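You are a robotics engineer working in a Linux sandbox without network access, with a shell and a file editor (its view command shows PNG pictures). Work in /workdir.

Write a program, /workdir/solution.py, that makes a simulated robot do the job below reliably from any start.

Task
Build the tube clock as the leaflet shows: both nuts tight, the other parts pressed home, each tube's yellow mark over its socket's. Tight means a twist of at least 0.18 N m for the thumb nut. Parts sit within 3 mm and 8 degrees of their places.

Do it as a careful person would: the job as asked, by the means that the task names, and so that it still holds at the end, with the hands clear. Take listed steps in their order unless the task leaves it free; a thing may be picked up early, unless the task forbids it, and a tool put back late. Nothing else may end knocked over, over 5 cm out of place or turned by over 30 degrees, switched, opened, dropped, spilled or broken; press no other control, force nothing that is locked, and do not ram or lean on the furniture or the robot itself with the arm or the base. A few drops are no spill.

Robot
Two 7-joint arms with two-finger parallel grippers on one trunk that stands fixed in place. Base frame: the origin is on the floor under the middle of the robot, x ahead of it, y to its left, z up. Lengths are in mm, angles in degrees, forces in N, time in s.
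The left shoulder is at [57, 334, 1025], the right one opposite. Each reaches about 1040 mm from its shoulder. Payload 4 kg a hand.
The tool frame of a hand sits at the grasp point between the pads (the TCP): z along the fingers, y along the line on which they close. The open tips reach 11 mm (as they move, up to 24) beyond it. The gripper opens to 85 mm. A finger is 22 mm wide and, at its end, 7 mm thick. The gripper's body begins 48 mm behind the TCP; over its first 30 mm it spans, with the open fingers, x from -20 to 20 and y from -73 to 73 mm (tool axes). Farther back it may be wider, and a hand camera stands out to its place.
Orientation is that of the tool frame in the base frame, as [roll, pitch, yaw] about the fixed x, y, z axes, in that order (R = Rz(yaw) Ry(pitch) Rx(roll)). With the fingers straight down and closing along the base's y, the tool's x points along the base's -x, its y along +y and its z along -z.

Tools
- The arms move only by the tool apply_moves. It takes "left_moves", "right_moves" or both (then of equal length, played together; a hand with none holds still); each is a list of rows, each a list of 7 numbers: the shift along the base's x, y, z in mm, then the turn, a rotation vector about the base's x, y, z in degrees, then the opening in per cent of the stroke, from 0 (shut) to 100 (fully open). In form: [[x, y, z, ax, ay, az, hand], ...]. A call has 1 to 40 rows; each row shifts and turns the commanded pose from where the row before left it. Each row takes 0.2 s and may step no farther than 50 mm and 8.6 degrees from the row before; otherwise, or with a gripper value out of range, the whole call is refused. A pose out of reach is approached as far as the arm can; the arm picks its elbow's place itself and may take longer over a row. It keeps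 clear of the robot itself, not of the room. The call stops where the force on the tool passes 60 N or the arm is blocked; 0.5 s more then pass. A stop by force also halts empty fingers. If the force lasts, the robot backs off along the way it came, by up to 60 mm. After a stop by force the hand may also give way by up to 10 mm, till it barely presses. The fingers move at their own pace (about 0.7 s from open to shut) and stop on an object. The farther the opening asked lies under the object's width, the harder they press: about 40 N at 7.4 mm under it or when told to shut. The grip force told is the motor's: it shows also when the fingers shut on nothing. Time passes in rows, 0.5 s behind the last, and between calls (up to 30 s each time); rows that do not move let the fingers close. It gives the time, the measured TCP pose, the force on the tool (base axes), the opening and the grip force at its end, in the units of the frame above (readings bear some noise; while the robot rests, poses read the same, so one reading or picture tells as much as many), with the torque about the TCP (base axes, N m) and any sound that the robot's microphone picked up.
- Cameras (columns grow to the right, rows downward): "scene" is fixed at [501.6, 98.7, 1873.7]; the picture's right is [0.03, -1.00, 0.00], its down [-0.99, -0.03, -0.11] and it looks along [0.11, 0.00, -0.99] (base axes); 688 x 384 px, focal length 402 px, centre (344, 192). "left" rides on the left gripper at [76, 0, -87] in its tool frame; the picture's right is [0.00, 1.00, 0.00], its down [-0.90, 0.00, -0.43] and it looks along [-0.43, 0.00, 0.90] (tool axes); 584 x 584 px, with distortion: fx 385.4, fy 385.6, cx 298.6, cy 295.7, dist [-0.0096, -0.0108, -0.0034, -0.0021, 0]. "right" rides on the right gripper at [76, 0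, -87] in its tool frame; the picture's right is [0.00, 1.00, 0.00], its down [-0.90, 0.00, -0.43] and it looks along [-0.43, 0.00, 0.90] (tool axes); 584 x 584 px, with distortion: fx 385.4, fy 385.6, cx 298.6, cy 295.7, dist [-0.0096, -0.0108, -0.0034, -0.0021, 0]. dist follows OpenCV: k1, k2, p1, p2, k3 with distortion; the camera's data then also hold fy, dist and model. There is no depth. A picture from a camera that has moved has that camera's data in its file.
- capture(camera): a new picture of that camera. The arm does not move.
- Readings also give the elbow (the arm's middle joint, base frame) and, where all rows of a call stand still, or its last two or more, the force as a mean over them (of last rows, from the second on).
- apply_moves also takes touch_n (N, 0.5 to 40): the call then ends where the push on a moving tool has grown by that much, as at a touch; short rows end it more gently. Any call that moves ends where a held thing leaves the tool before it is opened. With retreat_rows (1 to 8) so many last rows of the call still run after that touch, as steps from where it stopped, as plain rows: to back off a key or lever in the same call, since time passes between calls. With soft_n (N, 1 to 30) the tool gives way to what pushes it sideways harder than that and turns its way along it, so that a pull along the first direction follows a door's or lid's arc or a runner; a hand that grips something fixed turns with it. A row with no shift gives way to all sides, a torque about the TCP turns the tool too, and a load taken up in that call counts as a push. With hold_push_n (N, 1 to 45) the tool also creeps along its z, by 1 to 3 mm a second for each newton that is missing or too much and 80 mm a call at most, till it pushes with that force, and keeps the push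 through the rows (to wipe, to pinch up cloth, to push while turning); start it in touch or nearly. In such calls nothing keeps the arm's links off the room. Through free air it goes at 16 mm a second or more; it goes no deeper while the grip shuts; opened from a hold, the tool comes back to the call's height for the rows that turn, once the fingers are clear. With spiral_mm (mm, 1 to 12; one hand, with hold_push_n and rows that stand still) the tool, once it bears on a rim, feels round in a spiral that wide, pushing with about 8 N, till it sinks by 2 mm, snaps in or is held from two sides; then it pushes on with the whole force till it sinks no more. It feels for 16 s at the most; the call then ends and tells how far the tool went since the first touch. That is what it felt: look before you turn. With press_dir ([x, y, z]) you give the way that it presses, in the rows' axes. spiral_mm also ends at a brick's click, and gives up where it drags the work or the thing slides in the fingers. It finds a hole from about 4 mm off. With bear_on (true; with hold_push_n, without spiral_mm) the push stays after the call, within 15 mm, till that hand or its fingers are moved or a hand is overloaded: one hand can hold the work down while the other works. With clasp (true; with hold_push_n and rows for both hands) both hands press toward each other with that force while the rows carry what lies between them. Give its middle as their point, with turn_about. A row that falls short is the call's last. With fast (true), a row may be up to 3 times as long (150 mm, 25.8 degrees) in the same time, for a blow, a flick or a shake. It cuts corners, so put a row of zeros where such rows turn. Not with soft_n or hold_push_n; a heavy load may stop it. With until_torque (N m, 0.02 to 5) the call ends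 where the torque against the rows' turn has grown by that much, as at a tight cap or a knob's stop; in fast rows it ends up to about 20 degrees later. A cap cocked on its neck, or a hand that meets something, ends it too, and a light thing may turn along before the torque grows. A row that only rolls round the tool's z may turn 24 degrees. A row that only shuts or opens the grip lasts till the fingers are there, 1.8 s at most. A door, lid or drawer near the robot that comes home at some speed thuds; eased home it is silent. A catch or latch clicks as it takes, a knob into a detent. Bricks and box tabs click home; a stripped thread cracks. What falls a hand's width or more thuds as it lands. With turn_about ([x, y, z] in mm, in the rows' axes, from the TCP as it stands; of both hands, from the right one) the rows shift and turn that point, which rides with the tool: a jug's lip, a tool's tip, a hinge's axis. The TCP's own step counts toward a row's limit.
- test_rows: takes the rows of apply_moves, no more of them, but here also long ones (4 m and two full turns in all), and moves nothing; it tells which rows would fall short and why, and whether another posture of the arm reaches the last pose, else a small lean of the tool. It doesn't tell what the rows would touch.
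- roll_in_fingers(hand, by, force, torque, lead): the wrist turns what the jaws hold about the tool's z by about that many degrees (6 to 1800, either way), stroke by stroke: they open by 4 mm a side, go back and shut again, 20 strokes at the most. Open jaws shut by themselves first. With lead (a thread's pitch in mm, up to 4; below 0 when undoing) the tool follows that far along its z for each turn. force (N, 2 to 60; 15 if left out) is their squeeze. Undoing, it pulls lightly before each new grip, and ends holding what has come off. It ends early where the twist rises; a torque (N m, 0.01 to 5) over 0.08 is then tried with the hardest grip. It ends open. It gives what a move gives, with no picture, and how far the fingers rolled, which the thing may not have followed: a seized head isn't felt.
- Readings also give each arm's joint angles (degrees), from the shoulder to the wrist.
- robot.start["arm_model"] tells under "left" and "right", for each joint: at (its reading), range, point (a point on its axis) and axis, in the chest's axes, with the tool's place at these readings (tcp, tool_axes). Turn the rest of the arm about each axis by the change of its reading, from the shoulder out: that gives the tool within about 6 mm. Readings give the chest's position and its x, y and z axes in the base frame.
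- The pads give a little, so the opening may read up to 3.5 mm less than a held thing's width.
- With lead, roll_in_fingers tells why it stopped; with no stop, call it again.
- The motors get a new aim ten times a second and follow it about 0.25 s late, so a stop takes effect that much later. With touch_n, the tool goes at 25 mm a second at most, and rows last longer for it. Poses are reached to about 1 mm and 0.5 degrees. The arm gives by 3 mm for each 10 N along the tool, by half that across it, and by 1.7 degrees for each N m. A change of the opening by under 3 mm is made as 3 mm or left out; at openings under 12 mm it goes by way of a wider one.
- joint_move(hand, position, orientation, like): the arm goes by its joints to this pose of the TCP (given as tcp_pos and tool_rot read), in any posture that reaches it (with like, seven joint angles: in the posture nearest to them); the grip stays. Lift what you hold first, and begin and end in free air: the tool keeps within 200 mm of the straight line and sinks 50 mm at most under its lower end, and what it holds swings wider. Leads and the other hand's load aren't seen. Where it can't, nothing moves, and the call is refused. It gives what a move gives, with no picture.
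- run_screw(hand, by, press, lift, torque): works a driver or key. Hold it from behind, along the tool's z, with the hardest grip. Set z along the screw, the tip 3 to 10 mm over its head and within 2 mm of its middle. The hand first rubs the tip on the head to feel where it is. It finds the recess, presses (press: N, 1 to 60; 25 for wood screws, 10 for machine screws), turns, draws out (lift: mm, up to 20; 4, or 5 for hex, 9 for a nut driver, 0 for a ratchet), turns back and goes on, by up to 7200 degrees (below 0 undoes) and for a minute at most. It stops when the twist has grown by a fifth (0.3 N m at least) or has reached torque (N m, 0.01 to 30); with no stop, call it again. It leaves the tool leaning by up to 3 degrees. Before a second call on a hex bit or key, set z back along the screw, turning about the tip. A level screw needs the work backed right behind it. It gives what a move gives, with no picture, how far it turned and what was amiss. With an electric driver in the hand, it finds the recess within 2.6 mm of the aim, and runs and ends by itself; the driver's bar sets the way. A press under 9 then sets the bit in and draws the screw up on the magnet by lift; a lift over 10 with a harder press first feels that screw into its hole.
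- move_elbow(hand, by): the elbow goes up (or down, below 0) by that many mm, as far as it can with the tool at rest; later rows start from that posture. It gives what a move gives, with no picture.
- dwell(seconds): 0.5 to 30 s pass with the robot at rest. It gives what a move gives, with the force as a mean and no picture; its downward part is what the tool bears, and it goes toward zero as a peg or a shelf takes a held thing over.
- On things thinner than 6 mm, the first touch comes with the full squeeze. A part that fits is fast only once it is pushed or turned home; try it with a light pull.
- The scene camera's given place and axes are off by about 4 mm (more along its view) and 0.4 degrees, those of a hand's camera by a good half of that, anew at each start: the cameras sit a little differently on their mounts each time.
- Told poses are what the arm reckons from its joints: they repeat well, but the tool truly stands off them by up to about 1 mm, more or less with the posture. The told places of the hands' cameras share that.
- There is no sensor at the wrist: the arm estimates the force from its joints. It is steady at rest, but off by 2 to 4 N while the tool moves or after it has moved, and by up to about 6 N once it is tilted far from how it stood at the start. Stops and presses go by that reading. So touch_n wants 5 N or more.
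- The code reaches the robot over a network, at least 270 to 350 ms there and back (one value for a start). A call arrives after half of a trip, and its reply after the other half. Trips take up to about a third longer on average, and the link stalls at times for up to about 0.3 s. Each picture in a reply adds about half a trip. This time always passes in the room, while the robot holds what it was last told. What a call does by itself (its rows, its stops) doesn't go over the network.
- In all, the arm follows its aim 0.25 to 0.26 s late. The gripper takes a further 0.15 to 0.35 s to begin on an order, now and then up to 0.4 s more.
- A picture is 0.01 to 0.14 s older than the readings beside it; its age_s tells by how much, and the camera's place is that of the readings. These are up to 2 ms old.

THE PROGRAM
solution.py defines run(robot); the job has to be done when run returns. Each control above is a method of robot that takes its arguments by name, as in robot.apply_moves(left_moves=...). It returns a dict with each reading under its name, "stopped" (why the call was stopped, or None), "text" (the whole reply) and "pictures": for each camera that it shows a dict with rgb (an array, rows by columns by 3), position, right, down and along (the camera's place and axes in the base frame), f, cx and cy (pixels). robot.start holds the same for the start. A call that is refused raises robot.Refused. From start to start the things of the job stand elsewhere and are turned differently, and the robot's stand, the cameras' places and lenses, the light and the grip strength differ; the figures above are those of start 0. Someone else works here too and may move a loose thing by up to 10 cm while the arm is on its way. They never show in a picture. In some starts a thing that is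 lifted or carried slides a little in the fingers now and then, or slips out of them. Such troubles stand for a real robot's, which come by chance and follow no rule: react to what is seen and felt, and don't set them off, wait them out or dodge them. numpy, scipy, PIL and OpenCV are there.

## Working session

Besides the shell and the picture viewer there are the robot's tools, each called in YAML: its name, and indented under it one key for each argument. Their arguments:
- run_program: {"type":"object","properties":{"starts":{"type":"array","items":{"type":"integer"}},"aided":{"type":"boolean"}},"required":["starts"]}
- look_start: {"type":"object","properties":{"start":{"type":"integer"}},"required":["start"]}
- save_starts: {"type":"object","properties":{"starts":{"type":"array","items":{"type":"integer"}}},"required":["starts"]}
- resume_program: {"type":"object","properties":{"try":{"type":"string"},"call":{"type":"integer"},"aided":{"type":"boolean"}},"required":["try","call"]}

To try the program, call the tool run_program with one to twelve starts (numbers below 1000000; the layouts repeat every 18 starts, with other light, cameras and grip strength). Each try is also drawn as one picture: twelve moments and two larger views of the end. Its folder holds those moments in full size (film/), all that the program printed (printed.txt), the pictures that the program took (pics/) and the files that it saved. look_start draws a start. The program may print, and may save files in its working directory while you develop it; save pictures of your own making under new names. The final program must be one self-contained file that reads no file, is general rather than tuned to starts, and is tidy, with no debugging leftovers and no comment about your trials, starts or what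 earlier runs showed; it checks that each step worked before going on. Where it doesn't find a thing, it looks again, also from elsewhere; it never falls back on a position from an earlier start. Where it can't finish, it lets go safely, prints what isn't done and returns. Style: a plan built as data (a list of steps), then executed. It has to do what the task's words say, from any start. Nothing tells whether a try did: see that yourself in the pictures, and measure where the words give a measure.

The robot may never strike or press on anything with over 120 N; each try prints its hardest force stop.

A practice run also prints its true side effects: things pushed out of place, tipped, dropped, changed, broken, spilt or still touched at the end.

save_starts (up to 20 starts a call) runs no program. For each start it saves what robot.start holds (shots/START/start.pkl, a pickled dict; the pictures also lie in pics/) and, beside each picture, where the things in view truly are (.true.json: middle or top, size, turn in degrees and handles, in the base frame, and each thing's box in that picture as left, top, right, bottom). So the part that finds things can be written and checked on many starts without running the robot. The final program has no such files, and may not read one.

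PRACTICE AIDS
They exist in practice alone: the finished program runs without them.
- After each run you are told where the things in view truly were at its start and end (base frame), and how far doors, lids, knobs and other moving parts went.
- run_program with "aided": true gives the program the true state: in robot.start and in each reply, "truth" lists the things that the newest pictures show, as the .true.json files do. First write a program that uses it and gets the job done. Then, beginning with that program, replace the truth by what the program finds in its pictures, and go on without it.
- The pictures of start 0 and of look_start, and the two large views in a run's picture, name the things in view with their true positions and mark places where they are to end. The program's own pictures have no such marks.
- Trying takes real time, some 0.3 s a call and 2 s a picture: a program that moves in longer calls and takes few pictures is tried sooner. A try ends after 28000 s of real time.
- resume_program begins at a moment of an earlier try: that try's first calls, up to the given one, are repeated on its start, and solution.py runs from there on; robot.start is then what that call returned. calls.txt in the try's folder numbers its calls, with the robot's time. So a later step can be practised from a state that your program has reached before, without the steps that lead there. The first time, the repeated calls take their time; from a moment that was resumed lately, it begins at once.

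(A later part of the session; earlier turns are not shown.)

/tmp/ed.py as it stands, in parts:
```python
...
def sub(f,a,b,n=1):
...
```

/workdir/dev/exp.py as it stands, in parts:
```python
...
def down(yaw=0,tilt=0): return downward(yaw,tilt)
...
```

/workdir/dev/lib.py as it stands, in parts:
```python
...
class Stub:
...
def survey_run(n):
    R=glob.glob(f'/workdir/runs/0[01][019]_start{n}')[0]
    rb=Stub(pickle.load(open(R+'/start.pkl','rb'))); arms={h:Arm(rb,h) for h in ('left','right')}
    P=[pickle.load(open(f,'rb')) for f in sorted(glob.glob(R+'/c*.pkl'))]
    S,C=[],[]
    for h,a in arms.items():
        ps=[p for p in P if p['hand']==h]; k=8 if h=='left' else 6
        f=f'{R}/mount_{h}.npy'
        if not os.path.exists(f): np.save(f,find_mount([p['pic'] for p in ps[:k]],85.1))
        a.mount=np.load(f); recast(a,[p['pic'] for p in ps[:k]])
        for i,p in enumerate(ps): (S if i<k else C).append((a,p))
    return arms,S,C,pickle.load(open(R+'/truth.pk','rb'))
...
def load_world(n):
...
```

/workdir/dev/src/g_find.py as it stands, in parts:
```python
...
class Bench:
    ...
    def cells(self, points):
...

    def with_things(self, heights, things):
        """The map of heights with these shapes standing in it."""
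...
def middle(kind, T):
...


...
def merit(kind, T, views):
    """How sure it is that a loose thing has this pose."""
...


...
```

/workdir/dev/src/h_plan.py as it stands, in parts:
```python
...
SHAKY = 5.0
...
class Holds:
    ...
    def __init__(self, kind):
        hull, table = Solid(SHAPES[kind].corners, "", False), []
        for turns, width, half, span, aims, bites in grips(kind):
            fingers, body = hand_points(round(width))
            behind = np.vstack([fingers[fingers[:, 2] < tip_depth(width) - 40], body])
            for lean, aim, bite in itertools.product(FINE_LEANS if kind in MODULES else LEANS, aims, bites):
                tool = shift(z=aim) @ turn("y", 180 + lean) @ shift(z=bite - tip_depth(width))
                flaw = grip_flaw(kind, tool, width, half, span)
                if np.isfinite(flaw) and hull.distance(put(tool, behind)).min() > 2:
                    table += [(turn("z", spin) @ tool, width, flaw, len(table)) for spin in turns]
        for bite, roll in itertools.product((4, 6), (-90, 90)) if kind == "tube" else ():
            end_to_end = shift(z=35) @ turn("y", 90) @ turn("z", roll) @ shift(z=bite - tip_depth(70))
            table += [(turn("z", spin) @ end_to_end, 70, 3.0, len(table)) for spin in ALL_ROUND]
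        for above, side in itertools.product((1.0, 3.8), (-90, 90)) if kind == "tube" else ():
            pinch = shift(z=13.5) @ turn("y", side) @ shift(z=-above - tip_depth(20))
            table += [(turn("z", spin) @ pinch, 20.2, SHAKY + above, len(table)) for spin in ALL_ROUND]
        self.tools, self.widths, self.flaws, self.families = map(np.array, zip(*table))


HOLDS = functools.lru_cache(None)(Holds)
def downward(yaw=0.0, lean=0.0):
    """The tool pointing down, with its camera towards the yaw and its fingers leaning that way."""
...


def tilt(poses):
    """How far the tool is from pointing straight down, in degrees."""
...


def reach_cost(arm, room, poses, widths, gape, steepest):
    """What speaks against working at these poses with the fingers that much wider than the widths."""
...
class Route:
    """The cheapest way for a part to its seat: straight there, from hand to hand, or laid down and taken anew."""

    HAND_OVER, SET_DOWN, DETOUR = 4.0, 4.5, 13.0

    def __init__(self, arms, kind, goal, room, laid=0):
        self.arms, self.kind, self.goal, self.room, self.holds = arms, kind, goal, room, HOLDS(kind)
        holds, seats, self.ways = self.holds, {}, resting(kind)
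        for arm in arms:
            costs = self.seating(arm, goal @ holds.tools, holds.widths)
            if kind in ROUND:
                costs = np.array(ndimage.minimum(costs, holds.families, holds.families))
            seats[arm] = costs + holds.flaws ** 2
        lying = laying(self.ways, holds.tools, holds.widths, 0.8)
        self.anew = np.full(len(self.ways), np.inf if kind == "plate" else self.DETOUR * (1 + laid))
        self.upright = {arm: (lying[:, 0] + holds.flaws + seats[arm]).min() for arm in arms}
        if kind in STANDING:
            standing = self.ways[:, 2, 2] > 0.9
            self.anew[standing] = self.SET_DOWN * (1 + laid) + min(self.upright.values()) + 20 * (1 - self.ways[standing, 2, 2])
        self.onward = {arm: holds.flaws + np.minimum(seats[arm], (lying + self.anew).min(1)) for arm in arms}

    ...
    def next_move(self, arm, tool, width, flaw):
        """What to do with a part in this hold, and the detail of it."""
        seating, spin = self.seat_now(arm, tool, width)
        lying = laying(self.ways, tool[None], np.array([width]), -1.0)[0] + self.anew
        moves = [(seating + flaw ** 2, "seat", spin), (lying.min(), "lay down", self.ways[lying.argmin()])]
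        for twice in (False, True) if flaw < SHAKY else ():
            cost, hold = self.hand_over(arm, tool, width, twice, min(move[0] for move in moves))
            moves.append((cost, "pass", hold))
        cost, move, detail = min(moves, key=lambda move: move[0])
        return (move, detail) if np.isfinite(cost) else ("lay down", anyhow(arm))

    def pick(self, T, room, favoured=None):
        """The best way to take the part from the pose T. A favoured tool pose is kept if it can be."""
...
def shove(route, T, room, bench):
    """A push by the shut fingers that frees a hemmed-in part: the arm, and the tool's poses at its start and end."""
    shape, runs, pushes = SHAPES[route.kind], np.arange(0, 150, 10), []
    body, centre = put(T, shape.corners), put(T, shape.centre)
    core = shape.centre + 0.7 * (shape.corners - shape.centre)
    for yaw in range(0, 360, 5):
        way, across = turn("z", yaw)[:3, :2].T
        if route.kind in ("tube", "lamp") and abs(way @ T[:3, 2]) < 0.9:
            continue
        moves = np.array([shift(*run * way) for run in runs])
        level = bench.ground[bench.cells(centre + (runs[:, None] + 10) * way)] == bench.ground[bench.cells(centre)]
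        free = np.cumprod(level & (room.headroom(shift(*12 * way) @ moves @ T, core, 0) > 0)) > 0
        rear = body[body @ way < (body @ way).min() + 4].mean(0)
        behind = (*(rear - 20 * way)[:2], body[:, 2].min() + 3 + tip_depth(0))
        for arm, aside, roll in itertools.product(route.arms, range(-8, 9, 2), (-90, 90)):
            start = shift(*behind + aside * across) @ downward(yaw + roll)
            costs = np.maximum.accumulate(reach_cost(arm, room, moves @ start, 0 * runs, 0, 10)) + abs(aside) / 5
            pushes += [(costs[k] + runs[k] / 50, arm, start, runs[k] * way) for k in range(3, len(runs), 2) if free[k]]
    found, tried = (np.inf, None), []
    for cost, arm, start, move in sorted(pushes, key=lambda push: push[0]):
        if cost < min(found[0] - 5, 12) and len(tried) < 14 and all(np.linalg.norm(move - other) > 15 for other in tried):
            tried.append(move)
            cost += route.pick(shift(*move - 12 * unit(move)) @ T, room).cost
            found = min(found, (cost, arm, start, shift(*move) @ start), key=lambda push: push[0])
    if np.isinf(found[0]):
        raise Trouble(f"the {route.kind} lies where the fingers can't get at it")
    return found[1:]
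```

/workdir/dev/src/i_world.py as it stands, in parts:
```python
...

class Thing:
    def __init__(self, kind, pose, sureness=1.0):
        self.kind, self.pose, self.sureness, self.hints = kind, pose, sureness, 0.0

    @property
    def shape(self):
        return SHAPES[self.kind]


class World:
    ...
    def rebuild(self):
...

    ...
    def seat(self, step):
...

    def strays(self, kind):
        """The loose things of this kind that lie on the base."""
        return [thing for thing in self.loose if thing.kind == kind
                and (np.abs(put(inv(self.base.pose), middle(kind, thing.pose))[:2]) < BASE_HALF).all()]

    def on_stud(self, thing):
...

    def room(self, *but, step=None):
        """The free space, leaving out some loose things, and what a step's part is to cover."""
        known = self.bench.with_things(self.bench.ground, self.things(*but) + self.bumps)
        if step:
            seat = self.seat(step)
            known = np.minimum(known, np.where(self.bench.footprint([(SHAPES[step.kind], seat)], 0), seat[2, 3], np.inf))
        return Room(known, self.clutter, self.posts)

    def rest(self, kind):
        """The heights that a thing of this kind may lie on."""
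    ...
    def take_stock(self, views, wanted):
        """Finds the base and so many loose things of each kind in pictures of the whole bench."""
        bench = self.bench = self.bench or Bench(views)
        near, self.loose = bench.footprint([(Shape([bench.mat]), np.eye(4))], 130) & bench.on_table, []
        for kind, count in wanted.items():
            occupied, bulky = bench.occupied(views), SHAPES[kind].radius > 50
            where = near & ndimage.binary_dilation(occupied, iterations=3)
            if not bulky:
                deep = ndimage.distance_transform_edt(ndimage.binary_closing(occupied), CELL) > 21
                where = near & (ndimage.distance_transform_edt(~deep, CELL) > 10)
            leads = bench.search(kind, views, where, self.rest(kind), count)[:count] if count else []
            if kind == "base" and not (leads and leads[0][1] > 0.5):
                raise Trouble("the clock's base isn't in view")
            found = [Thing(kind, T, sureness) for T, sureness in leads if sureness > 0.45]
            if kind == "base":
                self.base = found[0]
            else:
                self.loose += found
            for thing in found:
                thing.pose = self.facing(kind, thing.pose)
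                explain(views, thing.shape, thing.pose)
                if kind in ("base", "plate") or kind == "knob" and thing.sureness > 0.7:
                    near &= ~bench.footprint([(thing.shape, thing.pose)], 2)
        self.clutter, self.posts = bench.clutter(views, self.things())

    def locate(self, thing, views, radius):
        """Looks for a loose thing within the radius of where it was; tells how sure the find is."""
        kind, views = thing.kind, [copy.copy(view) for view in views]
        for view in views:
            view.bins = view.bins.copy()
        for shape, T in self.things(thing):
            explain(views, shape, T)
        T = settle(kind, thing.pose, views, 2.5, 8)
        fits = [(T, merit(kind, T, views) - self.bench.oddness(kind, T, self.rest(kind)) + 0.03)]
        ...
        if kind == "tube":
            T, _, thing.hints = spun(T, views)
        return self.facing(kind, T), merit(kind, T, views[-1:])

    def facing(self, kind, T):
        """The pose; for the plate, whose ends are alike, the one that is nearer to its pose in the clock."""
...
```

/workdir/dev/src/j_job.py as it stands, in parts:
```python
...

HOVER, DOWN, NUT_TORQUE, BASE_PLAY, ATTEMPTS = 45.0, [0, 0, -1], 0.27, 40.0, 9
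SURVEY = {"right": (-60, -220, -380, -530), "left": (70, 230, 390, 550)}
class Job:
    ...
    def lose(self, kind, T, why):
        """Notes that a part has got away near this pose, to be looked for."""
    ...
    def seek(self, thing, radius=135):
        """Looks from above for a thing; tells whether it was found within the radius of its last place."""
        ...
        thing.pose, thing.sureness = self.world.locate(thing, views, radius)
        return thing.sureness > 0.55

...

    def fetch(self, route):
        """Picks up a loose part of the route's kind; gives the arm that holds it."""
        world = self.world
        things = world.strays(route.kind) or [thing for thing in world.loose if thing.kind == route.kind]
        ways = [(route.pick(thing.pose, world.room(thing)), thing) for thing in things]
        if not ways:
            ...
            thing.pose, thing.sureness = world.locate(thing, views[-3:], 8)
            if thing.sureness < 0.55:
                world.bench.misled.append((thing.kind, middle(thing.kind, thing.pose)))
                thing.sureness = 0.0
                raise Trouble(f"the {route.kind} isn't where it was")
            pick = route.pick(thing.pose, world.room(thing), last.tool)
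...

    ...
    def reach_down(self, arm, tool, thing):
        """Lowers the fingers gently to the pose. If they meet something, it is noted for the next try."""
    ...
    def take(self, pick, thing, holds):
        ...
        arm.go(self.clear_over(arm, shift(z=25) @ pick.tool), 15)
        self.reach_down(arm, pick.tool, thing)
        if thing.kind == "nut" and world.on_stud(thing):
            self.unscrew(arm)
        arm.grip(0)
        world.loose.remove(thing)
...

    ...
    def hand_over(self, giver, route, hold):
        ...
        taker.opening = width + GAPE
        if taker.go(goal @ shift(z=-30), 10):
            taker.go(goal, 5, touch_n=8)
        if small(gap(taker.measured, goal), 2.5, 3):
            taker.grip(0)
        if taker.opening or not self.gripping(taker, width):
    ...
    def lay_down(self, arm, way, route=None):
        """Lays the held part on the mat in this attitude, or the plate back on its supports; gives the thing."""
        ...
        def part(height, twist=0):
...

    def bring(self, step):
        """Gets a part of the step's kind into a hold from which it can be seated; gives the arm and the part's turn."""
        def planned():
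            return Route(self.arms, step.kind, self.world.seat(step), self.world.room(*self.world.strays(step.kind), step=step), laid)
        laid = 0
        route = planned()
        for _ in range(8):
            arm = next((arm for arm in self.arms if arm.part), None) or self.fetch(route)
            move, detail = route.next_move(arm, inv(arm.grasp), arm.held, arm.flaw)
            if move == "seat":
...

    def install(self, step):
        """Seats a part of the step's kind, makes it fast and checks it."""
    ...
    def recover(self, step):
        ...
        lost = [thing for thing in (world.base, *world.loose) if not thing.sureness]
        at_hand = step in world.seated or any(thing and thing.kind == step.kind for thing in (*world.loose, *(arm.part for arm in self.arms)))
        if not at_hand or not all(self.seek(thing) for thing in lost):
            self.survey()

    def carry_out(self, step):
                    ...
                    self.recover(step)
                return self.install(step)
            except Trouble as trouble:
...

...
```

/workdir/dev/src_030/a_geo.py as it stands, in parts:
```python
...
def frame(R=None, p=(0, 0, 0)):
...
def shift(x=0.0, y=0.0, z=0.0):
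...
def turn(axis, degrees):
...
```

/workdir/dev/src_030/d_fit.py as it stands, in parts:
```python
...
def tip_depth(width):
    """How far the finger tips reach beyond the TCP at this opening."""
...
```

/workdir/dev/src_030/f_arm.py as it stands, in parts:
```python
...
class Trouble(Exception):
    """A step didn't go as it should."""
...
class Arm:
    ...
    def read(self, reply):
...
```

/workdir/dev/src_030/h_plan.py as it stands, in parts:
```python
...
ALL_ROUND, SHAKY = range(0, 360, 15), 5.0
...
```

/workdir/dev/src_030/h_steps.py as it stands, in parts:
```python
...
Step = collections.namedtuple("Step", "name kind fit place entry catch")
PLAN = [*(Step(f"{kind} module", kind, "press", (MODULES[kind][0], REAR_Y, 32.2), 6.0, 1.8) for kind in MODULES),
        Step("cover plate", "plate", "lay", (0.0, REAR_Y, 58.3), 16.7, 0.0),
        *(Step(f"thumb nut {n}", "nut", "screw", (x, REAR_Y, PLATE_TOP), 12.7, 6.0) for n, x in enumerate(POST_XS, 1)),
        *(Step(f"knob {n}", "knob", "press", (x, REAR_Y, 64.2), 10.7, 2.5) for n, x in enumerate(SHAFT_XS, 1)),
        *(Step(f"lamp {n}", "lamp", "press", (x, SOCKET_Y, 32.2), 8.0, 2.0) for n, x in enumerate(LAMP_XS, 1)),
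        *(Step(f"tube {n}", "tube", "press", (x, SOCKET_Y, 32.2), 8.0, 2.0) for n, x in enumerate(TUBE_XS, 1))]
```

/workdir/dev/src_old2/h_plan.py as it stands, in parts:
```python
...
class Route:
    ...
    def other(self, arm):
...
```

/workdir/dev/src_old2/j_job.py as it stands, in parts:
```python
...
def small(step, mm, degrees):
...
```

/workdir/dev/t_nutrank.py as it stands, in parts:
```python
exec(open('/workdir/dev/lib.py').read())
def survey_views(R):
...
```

```bash
cd /workdir; cat > /tmp/e3.py <<'E'
exec(open('/tmp/ed.py').read())
# hand-over
sub('j_job.py','''        if taker.go(goal @ shift(z=-30), 10):
            taker.go(goal, 5, touch_n=8)
        if small(gap(taker.measured, goal), 2.5, 3):''','''        if taker.go(goal @ shift(z=-30), 10):
            taker.pose = taker.measured
            taker.go(goal, 5, touch_n=8)
        if small(gap(taker.measured, goal), 3.5, 4):''')
# pinch bears on the neighbour
sub('j_job.py','''        self.reach_down(arm, pick.tool, thing)
        if thing.kind == "nut"''','''        self.reach_down(arm, pick.tool, thing)
        if holds.flaws[pick.hold] >= SHAKY:
            arm.go(shift(z=-PINCH_PRESS) @ pick.tool, 1)
        if thing.kind == "nut"''')
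sub('j_job.py','HOVER, DOWN, NUT_TORQUE, BASE_PLAY, ATTEMPTS = 45.0, [0, 0, -1], 0.27, 40.0, 9','HOVER, PINCH_PRESS, DOWN, NUT_TORQUE, BASE_PLAY, ATTEMPTS = 45.0, 2.8, [0, 0, -1], 0.27, 40.0, 12')
sub('h_plan.py','''        for bite, roll in itertools.product((4, 6), (-90, 90)) if kind == "tube" else ():
            end_to_end = shift(z=35) @ turn("y", 90) @ turn("z", roll) @ shift(z=bite - tip_depth(70))
            table += [(turn("z", spin) @ end_to_end, 70, 3.0, len(table)) for spin in ALL_ROUND]''','''        for bite, aside, roll in itertools.product((4, 6), (-5, 0, 5), (-90, 90)) if kind == "tube" else ():
            end_to_end = shift(z=35) @ turn("y", 90) @ turn("z", roll) @ shift(aside, 0, bite - tip_depth(70))
            table += [(turn("z", spin) @ end_to_end, 70, 3.0 + abs(aside) / 5, len(table)) for spin in ALL_ROUND]''')
# misled: only what was never seen clearly
sub('j_job.py','''            if thing.sureness < 0.55:
                world.bench.misled.append((thing.kind, middle(thing.kind, thing.pose)))
                thing.sureness = 0.0
''','''            if thing.sureness < SEEN:
                world.doubt(thing)
''')
sub('j_job.py','''            world.bench.misled.append((thing.kind, middle(thing.kind, thing.pose)))
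            self.lose(''','''            world.doubt(thing)
            self.lose(''')
sub('j_job.py','return thing.sureness > 0.55','return thing.sureness > SEEN')
sub('i_world.py','''    def facing(self, kind, T):''','''    def doubt(self, thing):
        """Notes that a thing is to be looked for; and, if it never showed clearly, that its place may mislead."""
        if thing.clearest < CLEAR:
            self.bench.misled.append((thing.kind, middle(thing.kind, thing.pose)))
        thing.sureness = 0.0

    def facing(self, kind, T):''')
sub('i_world.py','''class Thing:
    def __init__(self, kind, pose, sureness=1.0):
        self.kind, self.pose, self.sureness, self.hints = kind, pose, sureness, 0.0
''','''SEEN, CLEAR = 0.5, 0.68


class Thing:
    def __init__(self, kind, pose, sureness=1.0):
        self.kind, self.pose, self.sureness, self.clearest, self.hints = kind, pose, sureness, sureness, 0.0
''')
sub('i_world.py','''        return self.facing(kind, T), merit(kind, T, views[-1:])
''','''        sureness = merit(kind, T, views[-1:])
        thing.clearest = max(sureness, thing.clearest * (radius < 20))
        return self.facing(kind, T), sureness
''')
sub('i_world.py','if sureness > 0.45]','if sureness > SEEN - 0.08]')
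# make way
sub('i_world.py','''    def room(self, *but, step=None):
        """The free space, leaving out some loose things, and what a step's part is to cover."""
        known = self.bench.with_things(self.bench.ground, self.things(*but) + self.bumps)
''','''    def room(self, *but, step=None, after=()):
        """The free space, leaving out some loose things and what a step's part is to cover; now or after some steps."""
        coming = [(SHAPES[other.kind], self.seat(other)) for other in after if other.kind]
        known = self.bench.with_things(self.bench.ground, self.things(*but) + self.bumps + coming)
''')
sub('h_plan.py','''    def __init__(self, arms, kind, goal, room, laid=0):
        self.arms, self.kind, self.goal, self.room, self.holds = arms, kind, goal, room, HOLDS(kind)
''','''    def __init__(self, arms, kind, goal, room, laid=0, early=False):
        self.arms, self.kind, self.goal, self.room, self.holds = arms, kind, goal, room, HOLDS(kind)
        self.barred = np.inf if early else 0.0
''')
sub('h_plan.py','np.minimum(seats[arm], (lying + self.anew).min(1))','np.minimum(seats[arm] + self.barred, (lying + self.anew).min(1))')
sub('h_plan.py','moves = [(seating + flaw ** 2, "seat", spin)','moves = [(seating + flaw ** 2 + self.barred, "seat", spin)')
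sub('h_plan.py','''    """The cheapest way for a part to its seat: straight there, from hand to hand, or laid down and taken anew."""''','''    """The cheapest way for a part to its seat: straight there, from hand to hand, or laid down and taken anew.
    A part that is taken early has to be laid down."""''')
sub('h_steps.py','''        Step("cover plate"''','''        Step("room round the base", None, "make_way", None, 0.0, 0.0),
        Step("cover plate"''')
sub('j_job.py','''    def fetch(self, route):
        """Picks up a loose part of the route's kind; gives the arm that holds it."""
        world = self.world
        things = world.strays(route.kind) or [thing for thing in world.loose if thing.kind == route.kind]
''','''    def fetch(self, route, things=()):
        """Picks up one of these things, or else any loose part of the route's kind; gives the arm that holds it."""
        world = self.world
        things = things or world.strays(route.kind) or [thing for thing in world.loose if thing.kind == route.kind]
''')
sub('j_job.py','''    def bring(self, step):
        """Gets a part of the step's kind into a hold from which it can be seated; gives the arm and the part's turn."""
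        def planned():
            return Route(self.arms, step.kind, self.world.seat(step), self.world.room(*self.world.strays(step.kind), step=step), laid)
        laid = 0
        route = planned()
        for _ in range(8):
            arm = next((arm for arm in self.arms if arm.part), None) or self.fetch(route)
''','''    def route(self, step, laid=0, early=False):
        world = self.world
        return Route(self.arms, step.kind, world.seat(step), world.room(*world.strays(step.kind), step=step), laid, early)

    def bring(self, step, early=()):
        """Gets a part of the step's kind into a hold from which it can be seated; gives the arm and the part's turn.
        One of the things to be taken early is only laid down in the open."""
        laid, route = 0, self.route(step, early=bool(early))
        for _ in range(8):
            arm = next((arm for arm in self.arms if arm.part), None) or self.fetch(route, early)
''')
sub('j_job.py','''                route = planned()
                self.seek(self.lay_down(arm, detail, route))
        raise Trouble(f"no hold was found in which to seat the {step.kind}")
''','''                route = self.route(step, laid)
                self.seek(self.lay_down(arm, detail, route))
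                if early:
                    return None
        raise Trouble(f"no hold was found in which to seat the {step.kind}")

    def make_way(self, step):
        """Lays those parts out in the open that the growing clock would hem in."""
        world, last = self.world, {later.kind: later for later in PLAN[PLAN.index(step) + 2:]}
        for arm in (arm for arm in self.arms if arm.part):
            self.bring(last[arm.part.kind], [arm.part])
        for thing in [thing for thing in world.loose if thing.kind in last and world.near_base(thing, 110)]:
            route, before = self.route(last[thing.kind]), PLAN[:PLAN.index(last[thing.kind])]
            now, then = (route.pick(thing.pose, world.room(thing, after=steps)).cost for steps in ((), before))
            print("way", thing.kind, middle(thing.kind, thing.pose).round(), round(now, 1), round(then, 1))
            if then > now + HEMMED_IN:
                self.bring(last[thing.kind], [thing])
''')
sub('j_job.py','HOVER, PINCH_PRESS, DOWN, NUT_TORQUE, BASE_PLAY, ATTEMPTS = 45.0, 2.8, [0, 0, -1], 0.27, 40.0, 12','HOVER, PINCH_PRESS, BASE_PLAY, DOWN = 45.0, 2.8, 40.0, [0, 0, -1]\nNUT_TORQUE, HEMMED_IN, ATTEMPTS = 0.27, 16.0, 12')
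sub('i_world.py','''    def strays(self, kind):
        """The loose things of this kind that lie on the base."""
        return [thing for thing in self.loose if thing.kind == kind
                and (np.abs(put(inv(self.base.pose), middle(kind, thing.pose))[:2]) < BASE_HALF).all()]
''','''    def near_base(self, thing, margin):
        return (np.abs(put(inv(self.base.pose), middle(thing.kind, thing.pose))[:2]) - BASE_HALF < margin).all()

    def strays(self, kind):
        """The loose things of this kind that lie on the base."""
        return [thing for thing in self.loose if thing.kind == kind and self.near_base(thing, 0)]
''')
sub('j_job.py','''        at_hand = step in world.seated or any(thing and thing.kind == step.kind for thing in (*world.loose, *(arm.part for arm in self.arms)))
        if not at_hand or''','''        at_hand = [thing.kind for thing in (*world.loose, *(arm.part for arm in self.arms)) if thing]
        if step.kind and step not in world.seated and step.kind not in at_hand or''')
sub('j_job.py','return self.install(step)','return self.install(step) if step.kind else self.make_way(step)')
# shove with a leaning tool
sub('h_plan.py','''        for arm, aside, roll in itertools.product(route.arms, range(-8, 9, 2), (-90, 90)):
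            start = shift(*behind + aside * across) @ downward(yaw + roll)
            costs = np.maximum.accumulate(reach_cost(arm, room, moves @ start, 0 * runs, 0, 10)) + abs(aside) / 5
''','''        for arm, aside, roll, lean in itertools.product(route.arms, range(-8, 9, 4), (-90, 90), (0, 15, 30)):
            start = shift(*behind + aside * across) @ turn("y", -lean) @ downward(yaw + roll) @ shift(z=-tip_depth(0))
            costs = np.maximum.accumulate(reach_cost(arm, room, moves @ start, 0 * runs, 0, 31)) + abs(aside) / 5
''')
sub('h_plan.py','body[:, 2].min() + 3 + tip_depth(0))','body[:, 2].min() + 4)')
E
python3 /tmp/e3.py; cat > dev/t_way.py <<'E'
exec(open('/workdir/dev/lib.py').read())
for n in map(int,sys.argv[1:]):
    t0=time.time(); R=glob.glob(f'/workdir/runs/0[01][019]_start{n}')[0]
    rb=Stub(pickle.load(open(R+'/start.pkl','rb'))); job=Job(rb); w=job.world=load_world(n)
    w.base.pose=frame(turn('z',-90)[:3,:3],(w.base.pose[0,3],w.base.pose[1,3],762))
    for t in w.loose:
        if t.kind not in('rack','lamp','plate'):
            u=put(t.pose,t.shape.hull); f=(u[:,2]-w.rest(t.kind)[w.bench.cells(u)]).min()
            if f<4: t.pose=shift(z=-f)@t.pose
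    w.loose=[t for t in w.loose if t.kind not in MODULES]; w.seated={s:np.eye(4) for s in PLAN[:3]}; w.rebuild(); out=[]
    def print(*a):
        if a[4]>a[3]+3: out.append('%s%s %s>%s'%(a[1],a[2][:2].astype(int),a[3],a[4]))
    def bring(step,early):
        r=job.route(step,early=True); p=r.pick(early[0].pose,w.room(early[0])); out.append('EARLY %.0f'%p.cost+(' %s t%.0f w%.0f %s'%(p.arm.name,tilt(p.tool),r.holds.widths[p.hold],r.next_move(p.arm,r.holds.tools[p.hold],r.holds.widths[p.hold],r.holds.flaws[p.hold])[0]) if p.arm else ''))
    job.bring=bring; job.make_way(PLAN[3]); sys.stdout.write('L%d %.0fs %s\n'%(n-18,time.time()-t0,'; '.join(out))); sys.stdout.flush()
E
python3 dev/t_way.py $(seq 18 26) > /tmp/o1 2>&1 & python3 dev/t_way.py $(seq 27 35) > /tmp/o2 2>&1; wait; cat /tmp/o1 /tmp/o2
```

```text
L0 14s tube[791 181] 10.2>16.1
L1 15s tube[515   3] 4.9>8.2
L2 14s 
L3 20s tube[822 135] 7.0>11.6
L4 15s tube[662 161] 10.7>16.7
L5 12s tube[823 195] 19.0>24.0
L6 16s tube[575 144] 9.5>16.2
L7 18s 
L8 14s tube[756  94] 5.6>29.3; EARLY 28 left t17 w70 lay down
L9 14s 
L10 8s 
L11 17s 
L12 16s 
L13 16s 
L14 9s 
L15 11s tube[648 262] 18.4>27.1
L16 18s 
L17 28s 
```

```bash
cd /workdir; ls; ls dev dev/src; wc -c dev/src/*; cat dev/exp.py
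```

```text
dev
pics
runs
shots
solution.py
start0
states
dev:
__pycache__
all.sh
ba.py
brief.sh
exp.py
hall.py
lib.py
m.py
show.py
src
src_026
src_029
src_030
src_old1
src_old2
stub.py
t_base1.py
t_base2.py
t_base3.py
t_base4.py
t_feat.py
t_hard.py
t_loc.py
t_nutrank.py
t_post.py
t_slide.py
t_slide2.py
t_spin.py
t_spin2.py
t_spin3.py
t_vant.py
t_way.py
test_find.py
test_route.py
test_stock.py
troubles.sh
view_fail.py
x.py

dev/src:
0_head.py
a_geo.py
b_shapes.py
c_view.py
d_fit.py
d_look.py
e_kit.py
f_arm.py
g_find.py
h_plan.py
h_steps.py
i_world.py
j_job.py
   233 dev/src/0_head.py
  1812 dev/src/a_geo.py
  4601 dev/src/b_shapes.py
  4439 dev/src/c_view.py
  5389 dev/src/d_fit.py
  9160 dev/src/d_look.py
  4955 dev/src/e_kit.py
 10020 dev/src/f_arm.py
 18409 dev/src/g_find.py
 23674 dev/src/h_plan.py
  1055 dev/src/h_steps.py
  7267 dev/src/i_world.py
 30701 dev/src/j_job.py
121715 total
exec(open('/workdir/dev/lib.py').read())
import traceback,builtins,shutil
LOG=open('log.txt','a')
def log(*a): builtins.print(*a,file=LOG,flush=True)
class Abort(Exception): pass
CAP=dict(t=None,n=0,secs=2400,troubles=3)
def print(*a):
    log('  #',*a)
    if ': ' in str(a[0]):
        CAP['n']+=1
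        if CAP['n']>CAP['troubles']: CAP['n']=0; raise Abort('troubles')
def down(yaw=0,tilt=0): return downward(yaw,tilt)
class Spy:
    """logs every call"""
    def __init__(s,robot,n=0): s.robot=robot; s.start=robot.start; s.Refused=robot.Refused; s.n=n; s.truth=robot.start.get('truth'); s.last=robot.start; s.mute=False
    def __getattr__(s,name):
        def f(**k):
            if CAP['t'] and time.time()-CAP['t']>CAP['secs']: CAP['t']=None; raise Abort('time')
            s.n+=1
            try: r=getattr(s.robot,name)(**k)
            except s.Refused as e: log(s.n,name,'REFUSED',e); s.n-=1; raise
            if name=='capture':
                s.truth=r.get('truth'); h=k['camera']; s.shot=s.n
                pickle.dump({'pic':r['pictures'][h],'hand':h,'truth':s.truth,'w':s.last.get(h+'_width')},open('c%03d.pkl'%s.n,'wb')); return r
            if name=='test_rows': log(s.n,'test',r['text'][:300]); return r
            s.last=r; h=k.get('hand') or ('left' if 'left_moves' in k else 'right')
            o={a:b for a,b in k.items() if not a.endswith('_moves') and a not in('hand','like','orientation','position')}
            log(s.n,name[:5],h[0],*(['%s=%s'%(a,np.round(b,2).tolist()) for a,b in o.items()]),r[h+'_tcp_pos'],'F',r[h+'_contact_force'],*(['M',r[h+'_torque']] if o else []),'w',r[h+'_width'],round(r[h+'_gripper_force']),'J',np.round(r[h+'_joint angles']).astype(int).tolist()[2:],'t',round(r['t']))
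            for l in r['text'].split('\n'):
                if l and not l.startswith(('left_','right_','t:','chest','right joints','left joints')): log('    >',l.replace("; the commanded pose now lies on the row's line, as far along as the tool got",'').replace('the force on the tool changed by as much as was asked','TOUCH')[:260])
            return r
        return f
def save(name,v,items,**k):
    try: cv2.imwrite(name+'.png',overlay(v,items,**k))
    except Exception as e: log('nosave',e)
def wrap(cls,name):
    def deco(g):
        f=getattr(cls,name); setattr(cls,name,lambda self,*a,**k: g(f,self,*a,**k))
    return deco
SPY=[None]
def note(*a):
    with open('notes.pk','ab') as f: pickle.dump((SPY[0].shot,*a),f)
def truth_of(kind,T):
    c=middle(kind,T); ts=[t for t in SPY[0].truth or [] if kind in t['name']]
    if not ts: return ''
    t=min(ts,key=lambda t:np.linalg.norm(t['centre']-c)); return 'err %s tilt %s/%.0f'%((c-t['centre']).round(1),t['tilt'],angle(T[:3,2],UP))+(' yaw %s/%.0f'%(t.get('yaw'),heading(T)) if kind in('tube',*MODULES) else '')
@wrap(Arm,'look')
def _(f,arm):
    v=f(arm); v.n=SPY[0].shot; return v
@wrap(Job,'see_grasp')
def _(f,job,arm,*views):
    g=arm.grasp; t=time.time(); r=f(job,arm,*views); T=views[0].tool@arm.grasp; note('grasp',arm.part.kind,g,arm.grasp,[(v.n,v.T) for v in views])
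    log('  grasp',[v.n for v in views],gap(g,arm.grasp).round(1),np.round(r,2),truth_of(arm.part.kind,T),'%.0fs'%(time.time()-t))
    for v in views: save('o%03dg'%v.n,v,[(arm.part.shape,T)],size=380,pad=30)
    return r
@wrap(Job,'views_of_seat')
def _(f,job,arm,step,T,watched):
    vs=f(job,arm,step,T,watched); note('seat',step.name,T,job.world.base.pose,[(v.n,v.T) for v in vs])
    if watched: log('  watch',*([vs[1].n,gap(vs[1].tool@arm.partner.mount,vs[1].T).round(1)] if len(vs)>1 else ['LOST']))
    return vs
@wrap(Job,'post_watch')
def _(f,job,arm,step,T,tools):
    r=f(job,arm,step,T,tools); e=(arm.partner.pose@MOUNT)[:3,3]-T[:3,3]; log('  post',r,'az %.0f dip %.0f far %.0f'%(np.degrees(np.arctan2(-e[1],-e[0])),90-angle(e,UP),np.linalg.norm(e))); return r
@wrap(Job,'see_base')
def _(f,job,arm,view,*a,**k):
    g=job.world.base.pose; r=f(job,arm,view,*a,**k); B=job.world.base.pose
    log('  base',SPY[0].shot,gap(g,B)[[0,1,2,5]].round(1),np.round(r,2),B[:3,3].round(1),[t['centre'][:2] for t in SPY[0].truth or [] if 'base' in t['name']]); note('base',B); save('o%03db'%SPY[0].shot,view,[(SHAPES['base'],B)],box=(0,0,584,584),s=1.2); return r
@wrap(World,'locate')
def _(f,w,thing,views,radius):
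    g=thing.pose; t=time.time(); T,s=f(w,thing,views,radius); note('locate',thing.kind,g,T,s,radius,len(views))
    log('  locate',SPY[0].shot,thing.kind,radius,gap(g,T).round(1),round(s,2),truth_of(thing.kind,T),'%.0fs'%(time.time()-t)); save('o%03dl'%SPY[0].shot,views[-1],[(thing.shape,T)],size=380,pad=30); return T,s
@wrap(Route,'pick')
def _(f,r,*a,**k):
    t=time.time(); p=f(r,*a,**k); log('  pick',round(p.cost,1),*([p.arm.name,'tilt %.0f'%tilt(p.tool),'w',r.holds.widths[p.hold],'gape',p.gape,'flaw %.1f'%r.holds.flaws[p.hold]] if p.arm else []),'%.0fs'%(time.time()-t)); return p
@wrap(Route,'next_move')
def _(f,r,*a,**k):
    m=f(r,*a,**k); log('  move',m[0]); return m
def dump(job,tag):
    w=job.world
    if not w.base: return
    st=dict(arms=[{k:(v if k!='part' else v and (v.kind,v.pose)) for k,v in a.__dict__.items() if k not in('robot','partner')} for a in job.arms],
            world={k:v for k,v in w.__dict__.items() if k not in('bench','loose','seated','base','bumps')},bumps=[([s.points for s in sh.solids],T) for sh,T in w.bumps],base=w.base.pose,bench=w.bench.__dict__|{'mat':w.bench.mat.points},
            loose=[(t.kind,t.pose,t.sureness) for t in w.loose],seated={s.name:v for s,v in w.seated.items()},fast=[s.name for s in job.fast],n=SPY[0].n,t=SPY[0].last['t'],start=SPY[0].start)
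    pickle.dump(st,open('s%03d.pk'%SPY[0].n,'wb')); log('== state',SPY[0].n,tag,'real %.0f'%(time.time()-T0))
    d='/workdir/states'; os.makedirs(d,exist_ok=True); shutil.copy('s%03d.pk'%SPY[0].n,d+'/%s.pk'%key(SPY[0].last))
@wrap(Job,'survey')
def _(f,job):
    f(job); dump(job,'survey'); log('  stock',*['%s%s%.2f'%(t.kind[:2],middle(t.kind,t.pose)[:2].astype(int),t.sureness) for t in job.world.loose])
def key(r): return '%.1f_%.0f_%.0f'%(r['t'],r['left_tcp_pos'][0]*10,r['right_tcp_pos'][0]*10)
def begin(robot):
    if robot.start['t']==0:
        SPY[0]=Spy(robot); pickle.dump(robot.start,open('start.pkl','wb')); return Job(SPY[0])
    me=np.array(key(robot.start).split('_'),float); f=min(glob.glob('/workdir/states/*.pk'),key=lambda f:(np.abs(np.array(os.path.basename(f)[:-3].split('_'),float)-me)@(1,.3,.3),-os.path.getmtime(f))); log('resume',f,me)
    st=pickle.load(open(f,'rb')); SPY[0]=Spy(robot,st['n']); return restore(st,SPY[0])
T0=time.time()
def drive(robot,plan=None):
    job=begin(robot); bad=[]
    for step in plan or PLAN:
        if step in job.fast: continue
        dump(job,step.name); CAP.update(t=time.time(),n=0)
        try: job.carry_out(step)
        except Exception as e:
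            log(traceback.format_exc()); bad.append(step.name+' '+repr(e)[:70]); CAP['t']=None
            try: job.finish()
            except Exception as e: log(traceback.format_exc()); bad.append('FINISH '+repr(e)[:70]); break
            if len(bad)>2 or not job.world.base or step.kind=='plate': break
    CAP['t']=None
    try: job.finish()
    except Exception as e: log(traceback.format_exc()); bad.append('FINISH '+repr(e)[:70])
    log('== end',bad,'real %.0f'%(time.time()-T0)); builtins.print(bad or 'ALL','real %.0f'%(time.time()-T0))
```

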